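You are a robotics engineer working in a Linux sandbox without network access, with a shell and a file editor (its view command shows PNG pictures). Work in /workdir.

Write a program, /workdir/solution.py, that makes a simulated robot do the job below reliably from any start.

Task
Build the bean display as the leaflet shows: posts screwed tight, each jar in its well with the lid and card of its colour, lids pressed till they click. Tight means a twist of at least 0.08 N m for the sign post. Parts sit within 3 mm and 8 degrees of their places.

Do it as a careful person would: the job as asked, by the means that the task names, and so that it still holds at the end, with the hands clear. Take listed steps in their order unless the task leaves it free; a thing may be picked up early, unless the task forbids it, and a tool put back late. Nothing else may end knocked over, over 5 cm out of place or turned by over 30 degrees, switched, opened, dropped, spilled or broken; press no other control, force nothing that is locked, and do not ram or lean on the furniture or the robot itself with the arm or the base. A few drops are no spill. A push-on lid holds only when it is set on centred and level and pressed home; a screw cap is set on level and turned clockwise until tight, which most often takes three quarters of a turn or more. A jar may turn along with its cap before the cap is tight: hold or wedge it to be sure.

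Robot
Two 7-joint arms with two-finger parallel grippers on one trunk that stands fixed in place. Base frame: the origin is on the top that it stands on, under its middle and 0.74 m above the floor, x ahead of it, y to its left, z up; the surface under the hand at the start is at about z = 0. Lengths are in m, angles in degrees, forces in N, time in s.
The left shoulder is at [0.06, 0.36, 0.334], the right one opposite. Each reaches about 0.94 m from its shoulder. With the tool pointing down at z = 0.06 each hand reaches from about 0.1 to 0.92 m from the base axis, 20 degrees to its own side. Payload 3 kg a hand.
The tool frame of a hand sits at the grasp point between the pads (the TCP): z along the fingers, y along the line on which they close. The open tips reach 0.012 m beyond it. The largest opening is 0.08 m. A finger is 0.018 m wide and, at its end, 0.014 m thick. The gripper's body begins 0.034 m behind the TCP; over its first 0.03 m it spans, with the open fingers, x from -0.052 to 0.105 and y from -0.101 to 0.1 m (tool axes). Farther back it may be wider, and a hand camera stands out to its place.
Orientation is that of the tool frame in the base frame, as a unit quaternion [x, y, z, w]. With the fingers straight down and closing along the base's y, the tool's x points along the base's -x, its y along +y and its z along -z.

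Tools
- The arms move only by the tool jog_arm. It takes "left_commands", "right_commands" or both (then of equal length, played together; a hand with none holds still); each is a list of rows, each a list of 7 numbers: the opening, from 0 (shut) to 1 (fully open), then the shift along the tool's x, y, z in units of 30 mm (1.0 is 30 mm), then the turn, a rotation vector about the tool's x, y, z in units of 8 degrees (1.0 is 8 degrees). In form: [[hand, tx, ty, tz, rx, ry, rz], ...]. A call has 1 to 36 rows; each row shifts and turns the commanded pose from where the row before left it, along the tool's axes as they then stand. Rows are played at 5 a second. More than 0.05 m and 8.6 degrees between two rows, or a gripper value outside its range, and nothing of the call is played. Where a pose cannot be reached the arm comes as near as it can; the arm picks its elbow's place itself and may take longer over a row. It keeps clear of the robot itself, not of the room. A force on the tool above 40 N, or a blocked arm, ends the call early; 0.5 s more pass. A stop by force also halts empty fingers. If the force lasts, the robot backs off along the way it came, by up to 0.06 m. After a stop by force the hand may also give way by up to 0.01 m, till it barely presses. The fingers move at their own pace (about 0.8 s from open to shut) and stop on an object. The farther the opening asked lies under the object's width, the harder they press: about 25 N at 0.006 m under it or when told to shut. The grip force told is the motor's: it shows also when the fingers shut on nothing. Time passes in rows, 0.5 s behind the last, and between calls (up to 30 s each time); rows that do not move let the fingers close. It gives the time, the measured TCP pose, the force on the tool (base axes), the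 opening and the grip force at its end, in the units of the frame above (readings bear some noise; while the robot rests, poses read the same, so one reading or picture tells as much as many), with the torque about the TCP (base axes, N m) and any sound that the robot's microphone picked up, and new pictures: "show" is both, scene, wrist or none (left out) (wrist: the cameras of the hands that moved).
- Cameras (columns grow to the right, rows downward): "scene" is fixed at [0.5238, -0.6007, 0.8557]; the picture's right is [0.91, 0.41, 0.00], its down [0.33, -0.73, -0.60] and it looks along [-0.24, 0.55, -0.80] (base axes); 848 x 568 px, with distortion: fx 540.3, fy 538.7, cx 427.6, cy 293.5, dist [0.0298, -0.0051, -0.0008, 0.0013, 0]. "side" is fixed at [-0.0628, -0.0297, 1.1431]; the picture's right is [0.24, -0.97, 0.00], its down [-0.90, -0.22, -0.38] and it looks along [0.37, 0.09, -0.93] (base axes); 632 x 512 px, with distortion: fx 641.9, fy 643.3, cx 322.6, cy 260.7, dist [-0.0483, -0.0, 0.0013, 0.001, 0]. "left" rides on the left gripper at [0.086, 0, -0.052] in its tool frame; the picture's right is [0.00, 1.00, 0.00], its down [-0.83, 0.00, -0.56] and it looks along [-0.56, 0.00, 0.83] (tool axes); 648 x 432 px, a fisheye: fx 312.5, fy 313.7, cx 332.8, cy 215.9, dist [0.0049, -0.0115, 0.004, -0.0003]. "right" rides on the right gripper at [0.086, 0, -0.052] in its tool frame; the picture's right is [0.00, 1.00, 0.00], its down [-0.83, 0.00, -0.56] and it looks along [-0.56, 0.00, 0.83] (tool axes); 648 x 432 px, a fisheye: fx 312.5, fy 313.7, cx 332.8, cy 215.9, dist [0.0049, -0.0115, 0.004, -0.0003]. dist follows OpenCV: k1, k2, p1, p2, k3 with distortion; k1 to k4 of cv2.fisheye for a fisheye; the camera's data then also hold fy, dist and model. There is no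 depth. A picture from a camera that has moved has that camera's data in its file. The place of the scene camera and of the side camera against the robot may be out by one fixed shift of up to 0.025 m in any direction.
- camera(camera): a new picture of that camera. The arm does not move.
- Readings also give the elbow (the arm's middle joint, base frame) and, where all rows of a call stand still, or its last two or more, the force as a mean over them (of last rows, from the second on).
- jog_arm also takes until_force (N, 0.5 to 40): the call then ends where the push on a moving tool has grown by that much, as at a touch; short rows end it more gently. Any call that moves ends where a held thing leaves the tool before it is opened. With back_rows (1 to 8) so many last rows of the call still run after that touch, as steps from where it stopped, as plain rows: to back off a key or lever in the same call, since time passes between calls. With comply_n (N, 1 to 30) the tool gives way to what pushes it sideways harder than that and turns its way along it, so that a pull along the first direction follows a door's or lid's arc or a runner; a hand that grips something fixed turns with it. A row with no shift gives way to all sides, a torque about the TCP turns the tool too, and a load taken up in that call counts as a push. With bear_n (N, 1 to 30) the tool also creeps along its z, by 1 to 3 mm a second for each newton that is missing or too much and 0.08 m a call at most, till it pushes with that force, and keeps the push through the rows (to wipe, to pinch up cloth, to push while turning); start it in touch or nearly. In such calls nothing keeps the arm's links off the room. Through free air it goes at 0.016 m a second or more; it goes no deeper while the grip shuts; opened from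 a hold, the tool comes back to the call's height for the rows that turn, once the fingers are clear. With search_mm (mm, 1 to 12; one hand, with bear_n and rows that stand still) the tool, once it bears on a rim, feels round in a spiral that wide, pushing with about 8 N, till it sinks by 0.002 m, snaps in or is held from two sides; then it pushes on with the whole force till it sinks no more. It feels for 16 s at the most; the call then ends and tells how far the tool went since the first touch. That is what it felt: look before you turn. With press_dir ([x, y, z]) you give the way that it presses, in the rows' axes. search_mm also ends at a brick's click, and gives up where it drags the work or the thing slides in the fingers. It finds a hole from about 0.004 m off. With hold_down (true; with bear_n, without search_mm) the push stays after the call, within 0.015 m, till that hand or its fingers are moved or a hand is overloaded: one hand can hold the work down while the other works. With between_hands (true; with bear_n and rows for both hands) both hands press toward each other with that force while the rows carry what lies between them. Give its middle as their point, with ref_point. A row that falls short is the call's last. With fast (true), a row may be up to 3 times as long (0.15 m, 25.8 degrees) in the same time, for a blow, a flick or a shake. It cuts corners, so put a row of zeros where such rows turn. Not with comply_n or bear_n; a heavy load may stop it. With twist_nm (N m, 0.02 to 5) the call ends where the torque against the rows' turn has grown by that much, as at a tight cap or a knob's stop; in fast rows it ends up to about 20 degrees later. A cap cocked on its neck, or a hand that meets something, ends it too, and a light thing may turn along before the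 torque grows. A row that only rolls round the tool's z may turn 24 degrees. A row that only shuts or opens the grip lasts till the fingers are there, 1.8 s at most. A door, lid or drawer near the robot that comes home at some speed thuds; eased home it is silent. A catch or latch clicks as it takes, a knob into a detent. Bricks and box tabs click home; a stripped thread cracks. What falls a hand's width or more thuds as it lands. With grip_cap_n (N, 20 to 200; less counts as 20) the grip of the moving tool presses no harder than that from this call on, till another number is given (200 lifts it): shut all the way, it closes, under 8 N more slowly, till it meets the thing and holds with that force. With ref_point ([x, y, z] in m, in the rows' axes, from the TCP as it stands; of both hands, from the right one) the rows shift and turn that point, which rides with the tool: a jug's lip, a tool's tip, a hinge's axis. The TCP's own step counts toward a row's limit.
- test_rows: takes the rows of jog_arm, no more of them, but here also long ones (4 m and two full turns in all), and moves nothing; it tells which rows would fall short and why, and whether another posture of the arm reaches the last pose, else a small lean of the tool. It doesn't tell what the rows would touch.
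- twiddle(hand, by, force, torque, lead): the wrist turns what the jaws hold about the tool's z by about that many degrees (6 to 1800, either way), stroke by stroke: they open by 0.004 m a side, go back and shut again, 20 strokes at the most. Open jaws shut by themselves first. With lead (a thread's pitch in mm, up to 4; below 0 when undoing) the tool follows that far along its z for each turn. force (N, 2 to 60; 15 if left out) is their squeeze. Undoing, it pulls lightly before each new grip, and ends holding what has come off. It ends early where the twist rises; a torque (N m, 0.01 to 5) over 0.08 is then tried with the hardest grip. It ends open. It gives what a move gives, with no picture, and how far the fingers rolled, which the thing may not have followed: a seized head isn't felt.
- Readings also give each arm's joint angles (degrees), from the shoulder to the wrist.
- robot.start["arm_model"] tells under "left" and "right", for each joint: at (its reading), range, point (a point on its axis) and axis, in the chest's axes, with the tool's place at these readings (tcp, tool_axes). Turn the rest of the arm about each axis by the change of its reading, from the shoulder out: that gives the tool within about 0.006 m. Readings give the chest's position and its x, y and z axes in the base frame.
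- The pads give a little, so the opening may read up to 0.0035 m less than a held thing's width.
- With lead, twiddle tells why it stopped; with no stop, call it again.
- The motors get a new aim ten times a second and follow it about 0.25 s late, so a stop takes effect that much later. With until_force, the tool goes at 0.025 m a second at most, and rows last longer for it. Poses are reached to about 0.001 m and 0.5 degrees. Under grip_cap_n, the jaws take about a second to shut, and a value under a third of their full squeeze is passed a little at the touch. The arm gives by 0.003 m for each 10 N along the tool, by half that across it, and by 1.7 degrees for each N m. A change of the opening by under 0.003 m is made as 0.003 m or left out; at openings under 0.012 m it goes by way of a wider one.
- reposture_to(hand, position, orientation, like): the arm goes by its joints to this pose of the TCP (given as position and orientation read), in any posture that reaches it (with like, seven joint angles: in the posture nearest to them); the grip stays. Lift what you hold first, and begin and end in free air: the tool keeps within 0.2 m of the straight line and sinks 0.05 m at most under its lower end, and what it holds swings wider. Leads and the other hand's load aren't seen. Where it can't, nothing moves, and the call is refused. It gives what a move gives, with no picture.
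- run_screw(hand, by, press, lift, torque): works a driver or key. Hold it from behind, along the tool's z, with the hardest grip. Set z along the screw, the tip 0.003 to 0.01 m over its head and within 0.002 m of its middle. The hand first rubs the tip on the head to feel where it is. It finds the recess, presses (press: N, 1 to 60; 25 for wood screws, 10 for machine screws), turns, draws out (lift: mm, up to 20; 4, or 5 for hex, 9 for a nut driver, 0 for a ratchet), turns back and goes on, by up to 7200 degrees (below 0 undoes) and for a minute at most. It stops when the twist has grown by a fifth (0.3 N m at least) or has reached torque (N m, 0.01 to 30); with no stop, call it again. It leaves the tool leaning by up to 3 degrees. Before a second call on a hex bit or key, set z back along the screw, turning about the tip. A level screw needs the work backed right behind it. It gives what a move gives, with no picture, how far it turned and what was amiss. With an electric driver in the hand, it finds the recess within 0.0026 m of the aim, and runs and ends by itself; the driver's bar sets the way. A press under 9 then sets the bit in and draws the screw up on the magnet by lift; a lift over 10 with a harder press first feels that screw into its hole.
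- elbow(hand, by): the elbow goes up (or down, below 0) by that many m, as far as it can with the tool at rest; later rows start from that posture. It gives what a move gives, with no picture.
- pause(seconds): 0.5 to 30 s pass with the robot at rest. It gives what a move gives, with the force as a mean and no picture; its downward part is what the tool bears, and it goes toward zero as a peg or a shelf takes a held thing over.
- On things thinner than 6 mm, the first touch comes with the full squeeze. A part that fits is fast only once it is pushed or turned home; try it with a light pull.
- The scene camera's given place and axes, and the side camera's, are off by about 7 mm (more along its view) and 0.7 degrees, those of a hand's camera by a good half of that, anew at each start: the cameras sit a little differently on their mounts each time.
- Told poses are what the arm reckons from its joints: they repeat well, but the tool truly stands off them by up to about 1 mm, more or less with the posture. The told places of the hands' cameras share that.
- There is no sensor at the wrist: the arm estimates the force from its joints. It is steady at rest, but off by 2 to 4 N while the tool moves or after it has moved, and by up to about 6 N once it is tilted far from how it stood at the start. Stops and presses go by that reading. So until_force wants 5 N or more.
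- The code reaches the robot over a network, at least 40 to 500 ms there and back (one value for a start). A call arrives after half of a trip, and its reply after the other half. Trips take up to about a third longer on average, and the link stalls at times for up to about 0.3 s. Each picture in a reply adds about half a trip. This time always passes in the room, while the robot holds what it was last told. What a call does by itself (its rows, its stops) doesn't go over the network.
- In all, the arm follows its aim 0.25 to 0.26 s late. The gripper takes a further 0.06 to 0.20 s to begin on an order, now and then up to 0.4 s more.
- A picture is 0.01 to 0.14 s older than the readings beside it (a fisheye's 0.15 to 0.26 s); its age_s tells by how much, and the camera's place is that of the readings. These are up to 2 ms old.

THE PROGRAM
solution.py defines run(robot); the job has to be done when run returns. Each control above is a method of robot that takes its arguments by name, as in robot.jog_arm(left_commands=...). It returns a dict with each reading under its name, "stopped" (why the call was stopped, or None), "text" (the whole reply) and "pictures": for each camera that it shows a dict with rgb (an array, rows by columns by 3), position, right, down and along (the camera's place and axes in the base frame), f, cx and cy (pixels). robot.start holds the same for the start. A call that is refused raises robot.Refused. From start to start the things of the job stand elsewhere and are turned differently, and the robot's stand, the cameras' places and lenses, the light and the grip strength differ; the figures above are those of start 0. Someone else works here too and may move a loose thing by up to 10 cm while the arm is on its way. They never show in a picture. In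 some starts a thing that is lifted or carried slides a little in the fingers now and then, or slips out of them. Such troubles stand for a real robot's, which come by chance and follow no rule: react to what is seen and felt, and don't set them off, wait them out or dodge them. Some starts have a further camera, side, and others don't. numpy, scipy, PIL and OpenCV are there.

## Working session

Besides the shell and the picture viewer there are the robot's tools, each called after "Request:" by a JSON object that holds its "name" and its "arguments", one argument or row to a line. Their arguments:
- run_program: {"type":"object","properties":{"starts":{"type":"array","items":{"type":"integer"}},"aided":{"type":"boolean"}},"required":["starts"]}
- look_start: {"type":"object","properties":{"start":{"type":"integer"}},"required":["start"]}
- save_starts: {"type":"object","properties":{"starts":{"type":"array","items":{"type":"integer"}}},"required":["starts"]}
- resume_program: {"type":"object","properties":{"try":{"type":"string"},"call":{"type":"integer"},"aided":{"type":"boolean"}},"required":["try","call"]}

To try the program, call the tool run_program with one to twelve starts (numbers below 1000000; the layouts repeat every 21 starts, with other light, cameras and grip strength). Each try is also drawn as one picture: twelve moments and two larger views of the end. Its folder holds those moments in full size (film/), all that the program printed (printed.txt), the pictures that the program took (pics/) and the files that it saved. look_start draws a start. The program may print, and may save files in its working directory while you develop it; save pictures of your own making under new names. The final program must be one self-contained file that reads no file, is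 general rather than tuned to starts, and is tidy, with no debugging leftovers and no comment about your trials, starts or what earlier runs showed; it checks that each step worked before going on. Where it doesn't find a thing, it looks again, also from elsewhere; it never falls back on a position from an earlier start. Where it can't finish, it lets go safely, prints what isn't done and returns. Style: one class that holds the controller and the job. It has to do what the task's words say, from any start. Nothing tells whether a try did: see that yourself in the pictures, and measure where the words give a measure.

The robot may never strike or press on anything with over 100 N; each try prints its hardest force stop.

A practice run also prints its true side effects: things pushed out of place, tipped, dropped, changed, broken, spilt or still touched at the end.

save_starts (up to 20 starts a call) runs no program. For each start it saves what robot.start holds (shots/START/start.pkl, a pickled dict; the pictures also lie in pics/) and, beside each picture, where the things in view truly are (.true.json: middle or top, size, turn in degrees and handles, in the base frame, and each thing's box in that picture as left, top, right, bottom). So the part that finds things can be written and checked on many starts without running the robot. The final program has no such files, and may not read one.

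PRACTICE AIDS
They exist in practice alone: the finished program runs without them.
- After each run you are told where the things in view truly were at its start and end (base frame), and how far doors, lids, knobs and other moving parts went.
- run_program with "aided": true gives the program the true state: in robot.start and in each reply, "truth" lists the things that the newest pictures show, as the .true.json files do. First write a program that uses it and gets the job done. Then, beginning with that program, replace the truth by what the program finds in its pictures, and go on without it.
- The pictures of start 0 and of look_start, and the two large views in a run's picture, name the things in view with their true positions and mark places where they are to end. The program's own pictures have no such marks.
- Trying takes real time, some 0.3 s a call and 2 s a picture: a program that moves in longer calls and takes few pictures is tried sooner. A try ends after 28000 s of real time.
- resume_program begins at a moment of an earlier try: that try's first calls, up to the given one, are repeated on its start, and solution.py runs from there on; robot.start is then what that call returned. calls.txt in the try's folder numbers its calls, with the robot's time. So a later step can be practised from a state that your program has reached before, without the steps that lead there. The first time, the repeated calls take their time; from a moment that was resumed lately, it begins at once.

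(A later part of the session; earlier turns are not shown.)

```bash
cd /workdir && cat dev/p1_geom.py
```

```text
"""Builds the bean display: posts, jars, lids, cards, header sign and finials, in the leaflet's order.

Things are found with the hand cameras, which are calibrated on the display's base. Every grasp and
every way is planned against a model of the arms and of all that stands on the table. Lengths are in
metres and angles in degrees. A thing's frame has its origin in the middle of its underside, z up.
"""
import heapq
import itertools
from types import SimpleNamespace as Record

import cv2
import numpy as np
from scipy.ndimage import gaussian_filter1d
from scipy.optimize import least_squares
from scipy.spatial.transform import Rotation

HANDS = ("left", "right")
SIDE = {"left": 1, "right": -1}
COLOURS = ("red", "green", "blue", "yellow")
STEPS = ("post", "jar", "lid", "card", "sign", "finial")
EX, EY, UP = np.eye(3)
FULL_OPENING = 0.08
CAMERA_AT = np.array([0.086, 0.0, -0.052])
CAMERA_ALONG = np.array([-0.562, 0.0, 0.827])
FOLDED = np.array([0.0, -25, 0, 130, 0, 75, 0])
# From a wrist that is rolled farther over than this, a load cannot be brought away upright.
WRIST_ROLL = 120
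MOST_STRAIN = 3.0

# The base, in its own frame: x toward its back, y to the left.
BASE_TOP = 0.028
BASE_HALF = (0.064, 0.185)
HOLE_X, HOLE_Y, HOLE_RADIUS = 0.044, 0.165, 0.0033
WELL_X, WELL_RADIUS, WELL_DEPTH = 0.004, 0.0265, 0.014
SLOT_X, SLOT_HALF, SLOT_DEPTH = -0.047, (0.0025, 0.029), 0.014
STATIONS = (0.126, 0.042, -0.042, -0.126)

# The loose parts.
STUD, WOOD, PIN = 0.010, 0.095, 0.058
WOOD_RADIUS, PIN_RADIUS, CHAMFER = 0.009, 0.004, 0.0018
JAR_RADIUS, JAR_HEIGHT, LABEL = 0.0254, 0.062, (0.014, 0.047)
LID_RADIUS, LID_HEIGHT, LID_DEPTH = 0.026, 0.015, 0.010
FINIAL_RADIUS, FINIAL_HEIGHT, FINIAL_DEPTH = 0.010, 0.026, 0.013
CARD_HALF, SIGN_HALF = (0.002, 0.028, 0.023), (0.009, 0.18, 0.0225)
SIGN_HOLE_RADIUS = 0.005
HOLDER_TOP, RACK_FLOOR = 0.018, 0.005

# The coloured discs of the leaflet's view from above.
DISC_RADIUS, DISC_HEIGHT, DISC_PITCH, LEAFLET_LEAN = 0.0118, 0.0467, 0.0417, 33
DISCS_AT = np.array([0.026, -0.102, 0.0])

# How each kind is handled: its width between the pads; how deep it goes into its seat, and how far short
# of that it may stop; the turns that leave it the same; the heights and shifts at which it may be gripped.
ROUND, FLAT = np.arange(0, 360, 15), np.array([0, 180])
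HANDLING = {kind: Record(**dict(zip(("width", "depth", "short", "turns", "heights", "shifts"), row)))
            for kind, row in {
    "post": (2 * PIN_RADIUS, STUD, 0.005, ROUND, (0.136,), (0, 0.008, -0.008)),
    "jar": (2 * JAR_RADIUS, WELL_DEPTH, 0.003, ROUND, (0.043, 0.049), (0,)),
    "lid": (2 * LID_RADIUS, LID_DEPTH, 0.005, ROUND, (0.0145,), (0, 0.007, -0.007)),
    "card": (2 * CARD_HALF[0], SLOT_DEPTH, 0.002, FLAT, (0.044, 0.049), (0, 0.012, -0.012, 0.022, -0.022)),
    "sign": (2 * SIGN_HALF[0], PIN, 0.003, FLAT, (0.038, 0.044, 0.0495), (0, 0.01, -0.01, 0.02, -0.02)),
    "finial": (2 * FINIAL_RADIUS, FINIAL_DEPTH, 0.004, ROUND, (0.0155, 0.022), (0, 0.004, -0.004, 0.0075, -0.0075)),
    "well": (0.016, WELL_DEPTH, 0.002, ROUND, (0.018,), (0,)),
}.items()}
PITCHES = (0, 15, -15, 30, -30, 42, -42, 52)
# How much more an odd grip costs for these kinds; the costs from which a slot, or a plan, is worth avoiding.
FUSSY = {"post": 4, "finial": 3}
AWKWARD_SLOT, AWKWARD_PLAN = 7, 12
# The lids leave the fingers no room to open lower down, so a card slides the last of its way by itself.
CARD_SLIDE = 0.007
# Room that the fingers leave, and how high over a seat's mouth the hand travels and takes its aim.
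APPROACH_PLAY, RELEASE_PLAY, NARROWEST, RISE, HOVER = 0.016, 0.006, 0.012, 0.055, 0.028
# A load that has moved farther than this in the fingers has slid; it is looked for at these depths.
SLID, SLIDES = 0.005, (-0.01, 0, 0.011, 0.022)
TIGHT, THREAD_PITCH, THREAD_TURN, CLICK_FORCE = 0.08, 1.0, 1000, 30
# Where a post's stud feels for its hole, along the tool's x and y.
PECKS = [0.0006 * np.sqrt(k) * np.array([1.4 * np.cos(2.4 * k), 0.7 * np.sin(2.4 * k), 0]) for k in range(18)]
# How far the arm gives for each newton, and how far the rack or the base may be slid out of the robot's way.
GIVE, SHIFT, MOST_SHIFT = 0.0003, 0.032, 0.042
PEDESTALS = np.array([[0.06, 0.36, 0], [0.06, -0.36, 0]])

WANTED = [("post", None, 2), ("finial", None, 2), ("sign", None, 1),
          *((kind, colour, 1) for kind in ("jar", "lid", "card", "disc") for colour in COLOURS)]


# ---------------------------------------------------------------------------------------- geometry

def unit(v):
    return v / (np.linalg.norm(v, axis=-1, keepdims=True) + 1e-12)


def spin(axis, degrees):
    """The rotation matrices about an axis by one or many angles."""
    angles = np.radians(np.asarray(degrees, float))[..., None, None]
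    cross = np.cross(np.eye(3), axis)
    return np.eye(3) + np.sin(angles) * cross + (1 - np.cos(angles)) * (cross @ cross)


def turn_vector(matrices):
    return Rotation.from_matrix(matrices).as_rotvec(degrees=True)


def turn_matrix(vectors):
    return Rotation.from_rotvec(vectors, degrees=True).as_matrix()


def levelled(R, axis=UP):
    """R after the least turn that brings its given axis upright."""
    now = R @ axis
    cross = np.cross(now, UP)
    angle = np.degrees(np.arctan2(np.linalg.norm(cross, axis=-1), now[..., 2]))
    return turn_matrix(unit(cross) * angle[..., None]) @ R


def lean(R):
    return np.degrees(np.arccos(np.clip(R[..., 2, 2], -1, 1)))


def heading(R):
    return np.degrees(np.arctan2(R[..., 1, 0], R[..., 0, 0]))


def pointing_down(yaw=0.0, pitch=0.0):
    """The tool's axes; a positive pitch lifts the hand camera's side."""
    return spin(UP, yaw) @ np.diag([-1.0, 1.0, -1.0]) @ spin(EY, pitch)


def solid(centre, half, rounding=0.0, R=np.eye(3)):
    """A box whose upright edges are rounded; with full rounding, a cylinder."""
    return Record(centre=np.array(centre, float), half=np.array(half, float), rounding=rounding, R=R)


def cylinder(radius, low, high, x=0.0, y=0.0):
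    return solid([x, y, (low + high) / 2], [radius, radius, (high - low) / 2], radius)


def placed(solids, p, R):
    return [solid(p + R @ s.centre, s.half, s.rounding, R @ s.R) for s in solids]


def part(kind, p, R=np.eye(3), colour=None):
    """A thing, or a site for one; so much of it is sunk out of sight, and its host is what it sits on."""
    return Record(kind=kind, colour=colour, p=np.array(p, float), R=R, sunk=SLOT_DEPTH * (kind == "card"),
                  match=0.0, cover=0.0, host=None, parked=False)


def distance_to(body, points):
    """The signed distance of points from a solid."""
    q = np.abs((points - body.centre) @ body.R) - body.half
    x, y, z = q[..., 0] + body.rounding, q[..., 1] + body.rounding, q[..., 2]
    flat = np.hypot(np.maximum(x, 0), np.maximum(y, 0)) + np.minimum(np.maximum(x, y), 0) - body.rounding
    return np.hypot(np.maximum(flat, 0), np.maximum(z, 0)) + np.minimum(np.maximum(flat, z), 0)


def gap_to(solids, centres, radii, enough=0.06):
    """For each of many sets of balls, its least distance from the solids, up to what is enough."""
    middle = centres.mean(1)
    extent = (np.linalg.norm(centres - middle[:, None], axis=-1) + radii).max(1)
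    least = np.full(len(centres), enough)
    for body in solids:
        near = distance_to(body, middle) - extent < least
        if near.any():
            least[near] = np.minimum(least[near], (distance_to(body, centres[near]) - radii).min(1))
    return least


def gap_between(centres, radii, others, other_radii):
    """For each of many sets of balls, its least distance from other balls."""
    square = ((centres ** 2).sum(-1)[..., None] + (others ** 2).sum(-1)[..., None, :]
              - 2 * centres @ np.swapaxes(others, -1, -2))
    return (np.sqrt(np.maximum(square, 0)) - radii[:, None] - other_radii).min((1, 2))


def balls_in(low, high, radius):
    """Balls (x, y, z, radius) that fill a box."""
    spans = [np.linspace(a + radius, b - radius, int(np.ceil((b - a) / radius / 2 - 0.1)))
             if b - a > 2.2 * radius else [(a + b) / 2] for a, b in zip(low, high)]
    return np.array(np.meshgrid(*spans, [radius])).reshape(4, -1).T


def balls_along(start, end, radius, count):
    return np.c_[np.linspace(start, end, count), np.full(count, radius)]


def hand_balls(hand, opening):
    """The gripper, its camera and the last link, in the tool frame."""
    pad = opening / 2
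    finger = np.vstack([balls_in([-0.009, pad, -0.006], [0.009, pad + 0.0145, 0.012], 0.0025),
                        balls_in([-0.010, pad + 0.004, -0.015], [0.010, pad + 0.020, -0.007], 0.004),
                        balls_in([-0.010, pad + 0.002, -0.034], [0.010, pad + 0.026, -0.017], 0.004)])
    ring = spin(UP, np.arange(0, 360, 30)) @ [0.036, 0.0, -0.114]
    camera = np.array(list(itertools.product((-0.0085, 0.0085), repeat=3))) @ spin(EY, 34) + [0.093, 0, -0.062]
    return np.vstack([finger, finger * [1, -1, 1, 1], np.c_[ring, np.full(len(ring), 0.009)],
                      np.c_[camera, np.full(len(camera), 0.0065)],
                      balls_in([-0.021, -0.103, -0.046], [0.021, 0.103, -0.034], 0.006),
                      balls_along([0, -0.082, -0.058], [0, 0.082, -0.058], 0.023, 9),
                      balls_along([0, -0.078, -0.094], [0, 0.078, -0.094], 0.026, 8),
                      balls_in([-0.055, -0.018, -0.080], [-0.031, 0.018, -0.042], 0.006),
                      balls_along([0.035, 0, -0.090], [0.07, 0, -0.073], 0.009, 3),
                      [[0.093, 0, -0.062, 0.015], [0, 0, -0.088, 0.034], [0, 0, -0.150, 0.045],
                       [0, SIDE[hand] * 0.062, -0.130, 0.032]]])


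# What each kind of thing takes up, in its own frame.
BULK = {
    "base": [solid([0, 0, BASE_TOP / 2], [*BASE_HALF, BASE_TOP / 2], 0.004)],
    "post": [cylinder(WOOD_RADIUS, -STUD, WOOD), cylinder(PIN_RADIUS, WOOD, WOOD + PIN)],
    "jar": [cylinder(JAR_RADIUS, 0, JAR_HEIGHT)],
    "lid": [cylinder(LID_RADIUS, 0, LID_HEIGHT)],
    "card": [solid([0, 0, CARD_HALF[2]], CARD_HALF)],
    "sign": [solid([0, 0, SIGN_HALF[2]], SIGN_HALF)],
    "finial": [cylinder(FINIAL_RADIUS, 0, FINIAL_HEIGHT)],
    "well": [cylinder(WELL_RADIUS, 0, WELL_DEPTH)],
    "holder": [solid([0, 0, HOLDER_TOP / 2], [0.023, 0.052, HOLDER_TOP / 2])],
    "rack": [solid([0, 0, 0.008], [0.045, 0.082, 0.008])],
    "leaflet": [solid([0.086, 0, 0.127], [0.005, 0.215, 0.156], R=spin(EY, 33)),
                solid([0.13, 0, 0.03], [0.07, 0.215, 0.03])],
}
# The table and the walls ahead and behind; the robot's mast, and the berth that it gives its arms' feet.
ROOM = [solid([0.3, 0, -0.5], [1.5, 1.5, 0.5]), solid([1.215, 0, 0.5], [0.5, 1.5, 1]),
        solid([-0.95, 0, 0.5], [0.5, 1.5, 1])]
MAST = [cylinder(0.052, 0, 0.07), cylinder(0.04, 0, 0.09), solid([-0.02, 0, 0.096], [0.094, 0.028, 0.013], 0.005),
        solid([-0.09, 0, 0.55], [0.021, 0.021, 0.47], 0.021, spin(EY, -11.3))]
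FEET = [piece for x, y, _ in PEDESTALS for piece in (
    cylinder(0.101, 0, 0.158, x, y), cylinder(0.076, 0, 0.3, x, y), cylinder(0.092, 0.2, 0.42, x, y),
    solid([x - 0.078, y, 0.02], [0.085, 0.102, 0.02], 0.01))]
# Until the table has been surveyed, anything may stand here.
UNSEEN = [solid([0.35, 0, 0.09], [0.4, 0.9, 0.09]), solid([0.67, 0, 0.135], [0.1, 0.9, 0.135])]


def bulk_of(thing, margin=0.0):
    return [solid(s.centre, s.half + margin, s.rounding + margin, s.R)
            for s in placed(BULK[thing.kind], thing.p, thing.R)]


def balls_of(kind):
    """Balls that stand for a thing, in its own frame."""
    return np.vstack([balls_in(s.centre - s.half, s.centre + s.half, max(s.half.min(), 0.005)) for s in BULK[kind]])


def middle_of(thing):
    return thing.p + thing.R @ BULK[thing.kind][-1].centre


def apart(a, b):
    """How far two poses are apart, with a turn counted at a lever of 5 cm."""
    return np.linalg.norm(a.p - b.p) + 0.05 * np.radians(np.linalg.norm(turn_vector(a.R @ b.R.T)))


def settle(thing, site):
    thing.p, thing.R, thing.sunk, thing.host = site.p, site.R, site.sunk, site.host


def is_in(thing, site):
    """Whether a thing is upright in a site's seat, if not yet quite home."""
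    off = middle_of(thing) - middle_of(site)
    high = HANDLING[site.kind].short + 0.002 + CARD_SLIDE * (site.kind == "card")
    return np.linalg.norm(off[:2]) < 0.004 and off[2] < high and lean(thing.R) < 6


def altered(original, **changes):
    return Record(**{**vars(original), **changes})


def root(thing):
    """What a thing sits on in the end, short of the table."""
    return thing if thing.host is None else root(thing.host)


def off_robot(point):
    """The level direction away from the nearest of the robot's mast and pedestals."""
    return unit(min([point * [1, 1, 0], *((point - PEDESTALS) * [1, 1, 0])], key=np.linalg.norm))


def midway(things, lengthwise):
    """The pose on the table amid some things, with its y along the given direction."""
    return (np.mean([thing.p for thing in things], 0) * [1, 1, 0],
            spin(UP, np.degrees(np.arctan2(-lengthwise[0], lengthwise[1]))))


def grips_for(kind):
    """The poses that a thing may have in the tool frame, the plainest first."""
    how, grips = HANDLING[kind], []
    for height, shift, pitch in itertools.product(how.heights, how.shifts, PITCHES):
        R = pointing_down(90, pitch)
        lowest = 0.0025 + 0.012 * abs(R[2, 2]) + 0.009 * abs(R[2, 0])
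        cost = ((abs(pitch) / 20 + abs(shift) / (max(how.shifts) or 1) * 0.8 + abs(height - how.heights[0]) / 0.007)
                * FUSSY.get(kind, 1))
        grips.append(Record(p=-R.T @ [0, shift, max(height, lowest)], R=R.T, cost=cost))
    return sorted(grips, key=lambda grip: grip.cost)


def tool_at(thing, grip, turns):
    """The tool's poses for a grip on a thing, turned about the thing's axis."""
    R = thing.R @ spin(UP, turns) @ grip.R.T
    return thing.p - R @ grip.p, R


# -------------------------------------------------------------------------------------- kinematics

def arm_from(start, hand):
    """An arm's joints and the balls that stand for its links, in the base frame."""
    model = start["arm_model"][hand]
    chest, origin = np.array(start["chest axes"]).T, np.array(start["chest position"])
    point, axis = np.array(model["point"]) @ chest.T + origin, unit(np.array(model["axis"]) @ chest.T)
    R = Rotation.from_matrix(chest @ np.array(model["tool_axes"]).T).as_matrix()
    tcp = chest @ model["tcp"] + origin
    shoulder, upper, elbow, wrist = point[1], point[2], point[3], point[5]
    forearm = axis[4] * np.sign(axis[4] @ (elbow - wrist))
    inner = -SIDE[hand] * axis[5]
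    links = [(1, balls_along(shoulder - 0.07 * axis[1], shoulder + 0.07 * axis[1], 0.064, 3)),
             (1, balls_along(0.7 * shoulder + 0.3 * upper, 0.1 * shoulder + 0.9 * upper, 0.064, 4)),
             (3, balls_along(elbow - 0.055 * axis[3], elbow + 0.055 * axis[3], 0.060, 3)),
             (4, balls_along(wrist + 0.31 * forearm, wrist + 0.21 * forearm, 0.062, 3)),
             (4, balls_along(wrist + 0.16 * forearm + 0.06 * inner,
                             wrist + 0.06 * forearm + 0.08 * inner, 0.044, 3)),
             (4, balls_along(wrist + 0.075 * inner, wrist, 0.056, 3)),
             (5, balls_along(tcp - 0.19 * R[:, 2], tcp - 0.25 * R[:, 2], 0.048, 2))]
    return Record(at=np.array(model["at"]), limits=np.array(model["range"]).T, point=point, axis=axis,
                  tcp=tcp, R=R, balls=np.vstack([balls for _, balls in links]),
                  link=np.concatenate([[link] * len(balls) for link, balls in links]))


def link_motions(arm, q):
    """How each link is turned and shifted in the postures q, from where the model has it."""
    R, t = np.tile(np.eye(3), (len(q), 1, 1)), np.zeros((len(q), 3))
    turns, shifts = [], []
    for j in range(7):
        pivot = R @ arm.point[j] + t
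        R = R @ spin(arm.axis[j], q[:, j] - arm.at[j])
        t = pivot - R @ arm.point[j]
        turns.append(R)
        shifts.append(t)
    return np.stack(turns, 1), np.stack(shifts, 1)


def tool_pose(arm, q):
    turns, shifts = link_motions(arm, q)
    return turns[:, 6] @ arm.tcp + shifts[:, 6], turns[:, 6] @ arm.R


def link_balls(arm, q):
    turns, shifts = link_motions(arm, q)
    return np.einsum("nmij,mj->nmi", turns[:, arm.link], arm.balls[:, :3]) + shifts[:, arm.link]


def solve_arm(arm, q, p, R, rounds=30, ease=True):
    """Postures near q that bring the tool to the poses, and which of them truly do."""
    q = np.array(q, float)
    low, high = arm.limits[0] + 3, arm.limits[1] - 3
    for count in range(rounds + 1):
        turns, shifts = link_motions(arm, q)
        tip = turns[:, 6] @ arm.tcp + shifts[:, 6]
        twist = np.radians(turn_vector(R @ np.swapaxes(turns[:, 6] @ arm.R, 1, 2)))
        error = np.c_[p - tip, 0.3 * twist]
        if count == rounds:
            return q, np.linalg.norm(error, axis=1) < 0.001
        axes = np.einsum("njab,jb->nja", turns, arm.axis)
        pivots = np.einsum("njab,jb->nja", turns, arm.point) + shifts
        jacobian = np.concatenate([np.cross(axes, tip[:, None] - pivots), 0.3 * axes], 2)
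        room = np.minimum(q - low, high - q)
        willing = np.clip(room / 8, 0.03, 1)[..., None]
        drift = np.zeros_like(q)
        if ease and count < rounds - 4:
            drift = np.radians(np.clip(12 - room, 0, 12) * np.sign(low + high - 2 * q)) / 3
        normal = np.swapaxes(jacobian, 1, 2) @ (jacobian * willing) + 1e-4 * np.eye(6)
        rest = error - np.einsum("nj,njk->nk", drift, jacobian)
        step = np.degrees(drift + ((jacobian * willing) @ np.linalg.solve(normal, rest[..., None]))[..., 0])
        q = np.clip(q + step / np.maximum(1, np.abs(step).max(1, keepdims=True) / 20), low, high)


def seed_postures(arm, hand, p, R):
    """For each pose, first guesses with the elbow upright and swung to either side."""
    offset = p - 0.2 * R[:, :, 2] - arm.point[0]
    bearing = -SIDE[hand] * np.degrees(np.arctan2(offset[:, 1], offset[:, 0]))
    roll = bearing + SIDE[hand] * heading(R @ np.diag([-1.0, 1.0, -1.0]))
    seeds = []
    for swing, wrist in ((0, 0), (45, 50), (-45, -50), (20, 110), (-20, -110)):
        q = np.tile([swing, 15, -swing, 140, wrist, 25 if abs(wrist) < 90 else 0, -wrist], (len(p), 1)) * 1.0
        q[:, 0] += bearing
        q[:, 6] = (q[:, 6] + roll + 225) % 360 - 225
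        seeds.append(np.clip(q, arm.limits[0] + 10, arm.limits[1] - 10))
    return np.stack(seeds, 1)


def strain(arm, q):
    """How awkward postures are: near a joint's end, or with the elbow or the wrist swung out."""
    room = np.minimum(q - arm.limits[0], arm.limits[1] - q)
    room[..., 3] = np.minimum(room[..., 3] * 2, q[..., 3] - 30)
    return ((np.clip(1 - room / 22, 0, None) ** 2).sum(-1) * 3
            + (q[..., 0] / 110) ** 4 + (q[..., 2] / 110) ** 2 + (q[..., 4] / 110) ** 2)
```

```bash
cd /workdir && cat dev/p5_plan.py
```

```text
    # ------------------------------------------------------------------------------------ planning

    def stances(self, hand, thing, grips, play, solids):
        """For those grips that have one, the easiest way for a hand to come straight down to a thing."""
        how, arm = HANDLING[thing.kind], self.arms[hand]
        p, R = (np.concatenate(column) for column in zip(*(tool_at(thing, grip, how.turns) for grip in grips)))
        rise = (how.depth + RISE) * UP
        balls = hand_balls(hand, max(how.width + play, NARROWEST))
        centres = balls[:, :3] @ np.swapaxes(R, 1, 2) + p[:, None]
        near = [body for body in solids + FEET if distance_to(body, p[0]) < 0.25]
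        clear, cost = np.arange(len(p)), np.zeros(len(p))
        for body in sorted(near, key=lambda body: distance_to(body, p[0])):
            gap = np.min([gap_to([body], centres[clear] + share * rise, balls[:, 3], 0.02)
                          for share in (0, 0.15, 0.4, 0.7, 1)], 0)
            cost[clear] += 3 * (1 - gap / 0.02) ** 4 * (body is not ROOM[0])
            clear = clear[gap > 0.001]
            if not len(clear):
                return []
        p, R = p[clear], R[clear]
        above, effort = self.postures_for(hand, p + rise, R, solids)
        below, reached = solve_arm(arm, above, p, R, 12, ease=False)
        reached &= self.arm_gap(hand, below, solids, False) > 0
        middle = middle_of(thing)
        unseen = hidden(middle, p + rise + R @ CAMERA_AT, [body for body in near if distance_to(body, middle) > 0.005])
        cost = (cost[clear] + np.where(reached, (effort + strain(arm, below)) / 2, np.inf) + unseen
                + np.linalg.norm(above - self.joints(hand), axis=1) / 500
                + sum(6 * np.exp(-((above - tried) ** 2).sum(1) / 40 ** 2) for tried in self.balked[hand]))
        best = {clear[i] // len(how.turns): i for i in np.argsort(-cost) if np.isfinite(cost[i])}
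        return [Record(hand=hand, grip=grips[number], turn=how.turns[clear[i] % len(how.turns)], above=above[i],
                       below=below[i], play=play, cost=cost[i]) for number, i in best.items()]

    def putting_stances(self, hand, site, grips, solids):
        released = altered(site, p=site.p + CARD_SLIDE * (site.kind == "card") * UP)
        return self.stances(hand, released, grips, RELEASE_PLAY, solids)

    def plan(self, thing, site, solids):
        """The best stance from which to take a thing so that it can also be put on a site, or None."""
        play, plans = APPROACH_PLAY / (1 + (root(thing) is self.base)), []
        for low, high in ((0, 1), (1, 2.5), (2.5, np.inf)):
            grips = [grip for grip in grips_for(thing.kind) if low <= grip.cost < high]
            for hand in HANDS if grips and all(plan.cost > 2 * low + 2 for plan in plans) else ():
                takes = self.stances(hand, thing, grips, play, solids + bulk_of(thing))
                puts = takes and self.putting_stances(hand, site, [take.grip for take in takes], solids)
                plans += [altered(take, cost=take.grip.cost + take.cost + put.cost, site=site, put=put)
                          for take in takes for put in puts if put.grip is take.grip]
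        return min(plans, key=lambda plan: plan.cost, default=None)

    def easiest_stance(self, thing, grips, solids):
        """The best stance of either hand from which to grip a thing where it is, or None."""
        stances = [stance for hand in HANDS
                   for stance in self.stances(hand, thing, grips, APPROACH_PLAY, solids + bulk_of(thing))]
        return min(stances, key=lambda stance: stance.cost + stance.grip.cost, default=None)

    def standing_on(self, site):
        return [thing for thing in self.all_of(site.kind) if np.linalg.norm(thing.p - site.p) < 0.012]

    def spare_sites(self, thing, site, solids):
        """Where a thing can be put down meanwhile: a card or a post in a free seat, others on open table."""
        if thing.kind in ("card", "post"):
            return [altered(other) for other in self.sites + self.berths
                    if other.kind == thing.kind and other is not site and not self.standing_on(other)]
        spots = np.mgrid[0.12:0.56:0.02, -0.48:0.49:0.02, :1].reshape(3, -1).T + self.base.p * EY
        balls, R = balls_of(thing.kind), spin(UP, heading(thing.R))
        room = gap_to(solids[1:] + FEET, spots[:, None] + balls[:, :3] @ R.T, balls[:, 3], 0.09)
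        chosen = []
        for i in np.argsort(0.1 * np.linalg.norm(spots - [0.38, self.base.p[1], 0], axis=1) - room):
            if room[i] > 0.015 and len(chosen) < 5 and all(np.linalg.norm(spots[i] - p) > 0.1 for p in chosen):
                chosen.append(spots[i])
        return [part(thing.kind, p, R, thing.colour) for p in chosen]

    def relay(self, thing, site, solids, later, limit=np.inf):
        """A plan that takes a thing to a spare site from which, among the later solids, it can go on."""
        for spare in self.spare_sites(thing, site, solids + later[1:]):
            onward = self.plan(spare, site, later)
            plan = onward and onward.cost < limit and self.plan(thing, spare, solids)
            if plan and plan.cost < limit:
                return plan
        return None
```

```bash
cd /workdir && cat dev/p6_handle.py
```

```text
    # ------------------------------------------------------------------------------- keeping track

    def screens(self, thing):
        """The solids that may hide a thing."""
        return self.bulks([thing]) + [piece for other in self.in_hands() if other is not thing
                                      for piece in bulk_of(other, 0.001)]

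    def sight(self, views, thing, freedom, error):
        """A copy of a known thing, fitted to views in which it may be off by so much."""
        return fit(views, thing, freedom, error, self.screens(thing))

    def sight_askew(self, views, thing, hand, site):
        """A copy of a thing over or in a site, under a hand, fitted though it may have slid and tipped.

        It counts as having done so only where the pictures speak against the pose that it should have.
        """
        solids, (tcp, axes) = self.screens(thing), self.pose(hand)
        pivot, play = (tcp, 0.2) if thing is self.held[hand] else (middle_of(thing), 1.5)
        lever = np.linalg.norm(OUTLINES[thing.kind].point @ thing.R.T + thing.p - pivot, axis=1).max()

        def fitted(guess, slack):
            turns = axes.T * [[play], [max(slack, play)], [play * (thing.kind in ("card", "sign"))]]
            freedom = np.vstack([np.c_[0.001 * np.vstack([axes.T, slack * UP]), np.zeros((4, 3))],
                                 np.c_[np.radians(np.cross(turns, guess.p - pivot)), turns]])
            return fit(views, guess, freedom, 0.003 + 0.001 * slack, solids)

        plain = fitted(thing, 1)
        if (1 - plain.match) * plain.samples < 8:
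            return plain
        tips = spin(axes[:, 1], min(np.degrees(0.011 / lever), 20) * np.arange(-3, 4))
        fits = [fitted(altered(thing, p=pivot + tip @ (thing.p - pivot) - slide * UP, R=tip @ thing.R), 5)
                for slide in SLIDES if thing.p[2] - slide > site.p[2] - 0.006 for tip in tips]
        askew = fitted(max((seen for seen in fits if seen.p[2] > site.p[2] - 0.004), key=support, default=plain), 2)
        return askew if askew.match > plain.match + 0.08 and support(askew) > support(plain) + 4 else plain

    def displace(self, thing, p, R):
        """Puts a thing at a new pose, with what it sits on and all else that sits there or is to."""
        origin, turn, bottom = thing.p, spin(UP, heading(R) - heading(thing.R)), root(thing)
        for other in self.things + self.sites + self.berths:
            if root(other) is bottom:
                other.p, other.R = p + turn @ (other.p - origin), turn @ other.R

    def track_base(self, view):
        """Follows the base, which is loose; False if the view shows that it is not where it was."""
        seen = self.sight([view], self.base, free(0.0015, 0.0015, 0, 0, 0, 0.4), 0.003)
        if seen.match > 0.5 and seen.cover > 0.06:
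            self.displace(self.base, seen.p, seen.R)
        return seen.match > 0.3 or seen.cover < 0.1

    def observe(self, hand, things):
        """Both hands' views of what is under one of them; none if the base is not where it was."""
        across, own = self.watch(hand, things), self.look(hand)
        if not self.track_base(own):
            return []
        return [own, self.register(across)] if across else [own]

    def refind_base(self):
        """Finds the base anew, with all that stands on it, after it was moved."""
        p, R, views = self.base.p, self.base.R, []
        for hand in 2 * [hand for hand in HANDS if self.held[hand] is None]:
            view = self.look_at(hand, p + BASE_TOP * UP, 0.34, views)
            if view:
                views.append(view)
                rough = find_bar(views, "base", "wood", BASE_HALF, BASE_TOP)
                self.displace(self.base, rough.p, rough.R)
                seen = self.sight(views, self.base, sliding(self.base, 0.008), 0.014)
                if seen.match > 0.6 and seen.cover > 0.35:
                    return self.displace(self.base, seen.p, seen.R)
                self.displace(self.base, p, R)
        raise RuntimeError("the base was lost")

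    def recognise(self, views, thing):
        """Whether the views show a thing where it was, in a free seat or on the table; notes its place."""
        was = altered(thing)
        seats = [seat for seat in self.sites + self.berths if seat.kind == thing.kind and not self.standing_on(seat)]
        for seat in [was, *seats]:
            settle(thing, seat)
            if self.confirms(views, thing) and certainty(thing) > 0.5:
                return True
        settle(thing, was)
        for seen in search(views, thing.kind, thing.colour, self.bulks([thing]), fallen=True):
            if certainty(seen) > 0.5 and seen.cover > 1.1 and all(
                    np.linalg.norm(seen.p - other.p) > 0.015 for other in self.all_of(thing.kind) if other is not thing):
                if thing.host is not None and root(thing) is not self.base and lean(seen.R) < 10:
                    self.displace(thing, seen.p, seen.R)
                else:
                    settle(thing, seen)
                return True
        return False

    def relocate(self, thing):
        """Finds a thing anew, first round where it was."""
        views, middle = [], middle_of(thing) if thing.host else thing.p * [1, 1, 0] + 0.03 * UP
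        hands = sorted(HANDS, key=lambda hand: np.linalg.norm(self.pose(hand)[0] - middle))
        close = ([self.look_at(hand, middle, distance, views)] for hand in hands for distance in (0.26, 0.33, 0.3))
        for more in itertools.chain(close, self.sweep()):
            views += [view for view in more if view]
            if len(views) > 1 and any(more) and self.recognise(views, thing):
                return
        raise RuntimeError(f"a {thing.kind} was lost")

    def confirms(self, views, thing):
        """Whether the views show a thing about where it is thought to be; if so, its place is brought up to date."""
        seen = self.sight(views, thing, sliding(thing, 0.003), 0.005)
        if seen.match > 0.45 and seen.cover > 0.15:
            thing.p, thing.R = seen.p, seen.R
        thing.match, thing.cover = seen.match, seen.cover
        return seen.match > 0.45 and seen.cover > 0.15

    def holds(self, hand, kind):
        """Whether a thing is still between the shut fingers, if only by a narrower part."""
        return self.width(hand) > 0.8 * HANDLING[kind].width - 0.002

    def sight_load(self, hand, views, site):
        """Measures how a held thing sits between the fingers; returns by how much it had moved in them."""
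        thing, (tcp, axes) = self.held[hand], self.pose(hand)
        seen, before = self.sight_askew(views, thing, hand, site), thing.grip
        if seen.match > 0.4:
            thing.grip = Record(p=(seen.p - tcp) @ axes, R=axes.T @ seen.R)
        self.in_hands()
        return apart(thing.grip, before)

    # ----------------------------------------------------------------------- taking and letting go

    def descend(self, thing, stance):
        """Goes down from above a thing to its grip; back up, and False, if something is in the way."""
        hand, (p, R) = stance.hand, tool_at(thing, stance.grip, stance.turn)
        if not self.move(hand, p + 0.03 * UP, R, step=0.012, until_force=10)["stopped"]:
            self.move(hand, p, R, step=0.004, until_force=9)
        arrived = np.linalg.norm(self.pose(hand)[0] - p) < 0.003
        if not arrived:
            self.rise(hand, thing.kind)
        return arrived

    def reach(self, thing, stance):
        """Brings the open fingers round a thing; False if it isn't there or they don't get there."""
        hand, self.stance = stance.hand, stance
        self.set_opening(hand, max(HANDLING[thing.kind].width + stance.play, NARROWEST))
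        if self.travel(hand, stance.above):
            views = [self.look(hand)]
            if not self.confirms(views, thing):
                views += filter(None, [self.watch(hand, [thing])])
                if not self.confirms(views, thing) and thing.cover > 0.3:
                    return False
            if self.descend(thing, stance):
                return True
        self.balked[hand].append(stance.above)
        return False

    def take(self, thing, stance):
        """Grips a thing and lifts it; False if it was not caught."""
        hand = stance.hand
        if not self.reach(thing, stance):
            return False
        opening = self.opening[hand]
        self.set_opening(hand, 0, rows=2)
        if abs(self.width(hand) - HANDLING[thing.kind].width + 0.0005) < 0.0025:
            tcp, axes = self.pose(hand)
            thing.grip = Record(p=(thing.p - tcp) @ axes * [1, 0, 1], R=stance.grip.R)
            thing.origin = altered(thing, origin=None)
            self.held[hand], thing.sunk, thing.host = thing, 0.0, None
        else:
            self.set_opening(hand, opening)
        self.rise(hand, thing.kind)
        return self.held[hand] is not None

    def rise(self, hand, kind):
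        steps = [0.004] * 5 + [(HANDLING[kind].depth + RISE - 0.02) / 6] * 6
        self.jog(hand, [(step * UP @ self.aim[hand][1], np.zeros(3)) for step in steps])

    def let_go(self, hand):
        thing = self.held[hand]
        self.in_hands()
        self.held[hand] = None
        self.set_opening(hand, max(HANDLING[thing.kind].width + RELEASE_PLAY, NARROWEST), rows=2)
        self.rise(hand, thing.kind)

    # ------------------------------------------------------------------------------------- seating

    def bear(self, hand, force, **options):
        """Presses straight down and takes the load off again; returns the height that the tool sank to."""
        down = -UP @ self.pose(hand)[1]
        self.stand(hand, 12, bear_n=force, press_dir=down.tolist(), **options)
        height = self.pose(hand)[0][2]
        for _ in range(2):
            self.jog(hand, [(-down * GIVE * max(self.push(hand)[2], 0), np.zeros(3))])
            self.aim[hand] = self.pose(hand)
        return height

    def take_aim(self, hand, site, planned):
        """Brings the held thing over a site; returns the tool's pose that seats it, or None."""
        thing, how = self.held[hand], HANDLING[site.kind]
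        for _ in range(4):
            stances = self.putting_stances(hand, site, [thing.grip], self.solids())
            stances += [planned] if planned and apart(thing.grip, planned.grip) < SLID else []
            if not stances or not self.holds(hand, thing.kind):
                break
            stance = self.stance = stances[0]
            if not self.travel(hand, stance.above):
                self.balked[hand].append(stance.above)
                continue
            p, R = tool_at(site, thing.grip, stance.turn)
            self.move(hand, p + (how.depth + HOVER) * UP, R, step=0.012, until_force=10)
            views = self.observe(hand, [*self.in_hands(), site])
            if not self.holds(hand, thing.kind):
                break
            if views and self.sight_load(hand, views, site) < SLID:
                return tool_at(self.centred(site, views), thing.grip, stance.turn)
            self.rise(hand, thing.kind)
            if not views:
                self.refind_base()
        return None

    def centred(self, site, views):
        """A site as it lies on its jar or its pin, which have some play."""
        if site.host is None or site.host.kind not in ("jar", "post"):
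            return site
        host = site.host.thing
        shown = altered(host, kind="pin") if host.kind == "post" else host
        seen = fit(views, shown, sliding(host, 0.001), 0.003, self.screens(host))
        return altered(site, p=np.r_[(seen if seen.match > 0.5 and seen.cover > 0.3 else host).p[:2], site.p[2]])

    def lower(self, hand, site, p, R):
        """Lowers the held thing into its seat, feeling round where it is caught; whether it got in."""
        how = HANDLING[site.kind]
        end = p + CARD_SLIDE * UP if site.kind == "card" else p - 0.002 * UP
        enough = max(end[2], p[2]) + how.short
        for peck in PECKS if site.kind == "post" else PECKS[:1]:
            aside = R @ peck * [1, 1, 0]
            self.move(hand, p + aside + (how.depth + 0.003) * UP, R, step=0.004, until_force=12)
            touched = self.move(hand, end + aside, R, step=0.0015, until_force=7)["stopped"]
            height = self.pose(hand)[0][2]
            if height < enough or not touched or not self.holds(hand, site.kind):
                break
        if height > enough and touched and site.kind != "post" and site.host and self.holds(hand, site.kind):
            height = self.bear(hand, 8, search_mm=3)
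            if site.kind == "card" and height < end[2]:
                self.move(hand, np.r_[self.aim[hand][0][:2], end[2]], step=0.003)
        return height < enough and self.holds(hand, site.kind)

    def seen_in(self, hand, site):
        """Whether the pictures, too, have the held thing in its seat."""
        views = self.observe(hand, [*self.in_hands(), site])
        if views:
            self.sight_load(hand, views, site)
        return is_in(self.held[hand], site)

    def screw(self, hand):
        """Turns the post between the fingers until it is tight; whether it is."""
        self.give_way(self.mate(hand), self.joints(hand))
        start, rolled, tight = self.pose(hand)[0], 0.0, False
        for force, torque in ((20, 1.2), (20, 1.2), (60, 1.05), (60, 1.05)):
            reply = self.call("twiddle", hand=hand, by=1.25 * THREAD_TURN - min(rolled, THREAD_TURN), force=force,
                              torque=torque * TIGHT, lead=THREAD_PITCH)
            self.aim[hand], self.opening[hand] = self.pose(hand), self.width(hand)
            rolled += reply.get("fingers rolled", 0)
            tight = "torque asked" in str(reply["stopped"])
            if tight and rolled > 0.9 * THREAD_TURN:
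                break
            self.move(hand, np.r_[start[:2], self.aim[hand][0][2]])
        if tight:
            self.call("twiddle", hand=hand, by=40, force=20, torque=1.6 * TIGHT)
            self.aim[hand], self.opening[hand] = self.pose(hand), self.width(hand)
        return tight

    def press_home(self, hand, card):
        """Pushes a card down with the shut fingertips, as near its middle as they can get; whether it is home."""
        self.set_opening(hand, 0)
        R = self.aim[hand][1]
        tip = R @ [-0.009 * np.sign(R[2, 0].round(1)), 0, 0.012]
        shifts = np.array([0, 1, -1, 2, -2, 3, -3, 4, -4]) * 0.006
        goals = card.p + 2 * CARD_HALF[2] * UP - tip + shifts[:, None] * card.R[:, 1]
        gaps = np.min([self.hand_gap(self.load_balls(hand), goals + rise * UP, np.tile(R, (len(goals), 1, 1)),
                                     self.solids([card])) for rise in (0, 0.015, 0.03, 0.05)], 0)
        goal = goals[np.argmax(np.minimum(gaps, 0.003) - 0.01 * np.abs(shifts))]
        self.move(hand, np.r_[goal[:2], self.aim[hand][0][2]], until_force=10)
        self.move(hand, goal + 0.016 * UP, step=0.012, until_force=10)
        touched = self.move(hand, goal - 0.004 * UP, step=0.0012, until_force=6)["stopped"]
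        height = self.pose(hand)[0][2]
        if touched and height > goal[2] + 0.002:
            height = self.bear(hand, 14)
        self.rise(hand, "card")
        return bool(touched) and height < goal[2] + 0.0025

    def put(self, hand, site, planned=None):
        """Seats the held thing on a site, makes it fast where that is its place, and lets go."""
        thing, self.heard = self.held[hand], ""
        final = any(site is other for other in self.sites)
        for _ in range(4):
            aim = self.take_aim(hand, site, planned)
            if aim is None:
                return False
            seated = self.lower(hand, site, *aim) and self.seen_in(hand, site)
            if seated and final and site.kind == "lid":
                self.bear(hand, CLICK_FORCE)
                seated = "snap" in self.heard or "click" in self.heard
            if seated:
                if final and site.kind == "post" and apart(thing.grip, grips_for("post")[0]) < SLID:
                    site.tight = self.screw(hand)
                self.let_go(hand)
                settle(thing, site)
                thing.parked = not final and thing.kind == "post"
                return True
            self.rise(hand, site.kind)
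        self.balked[hand].append(self.stance.above)
        return False
```

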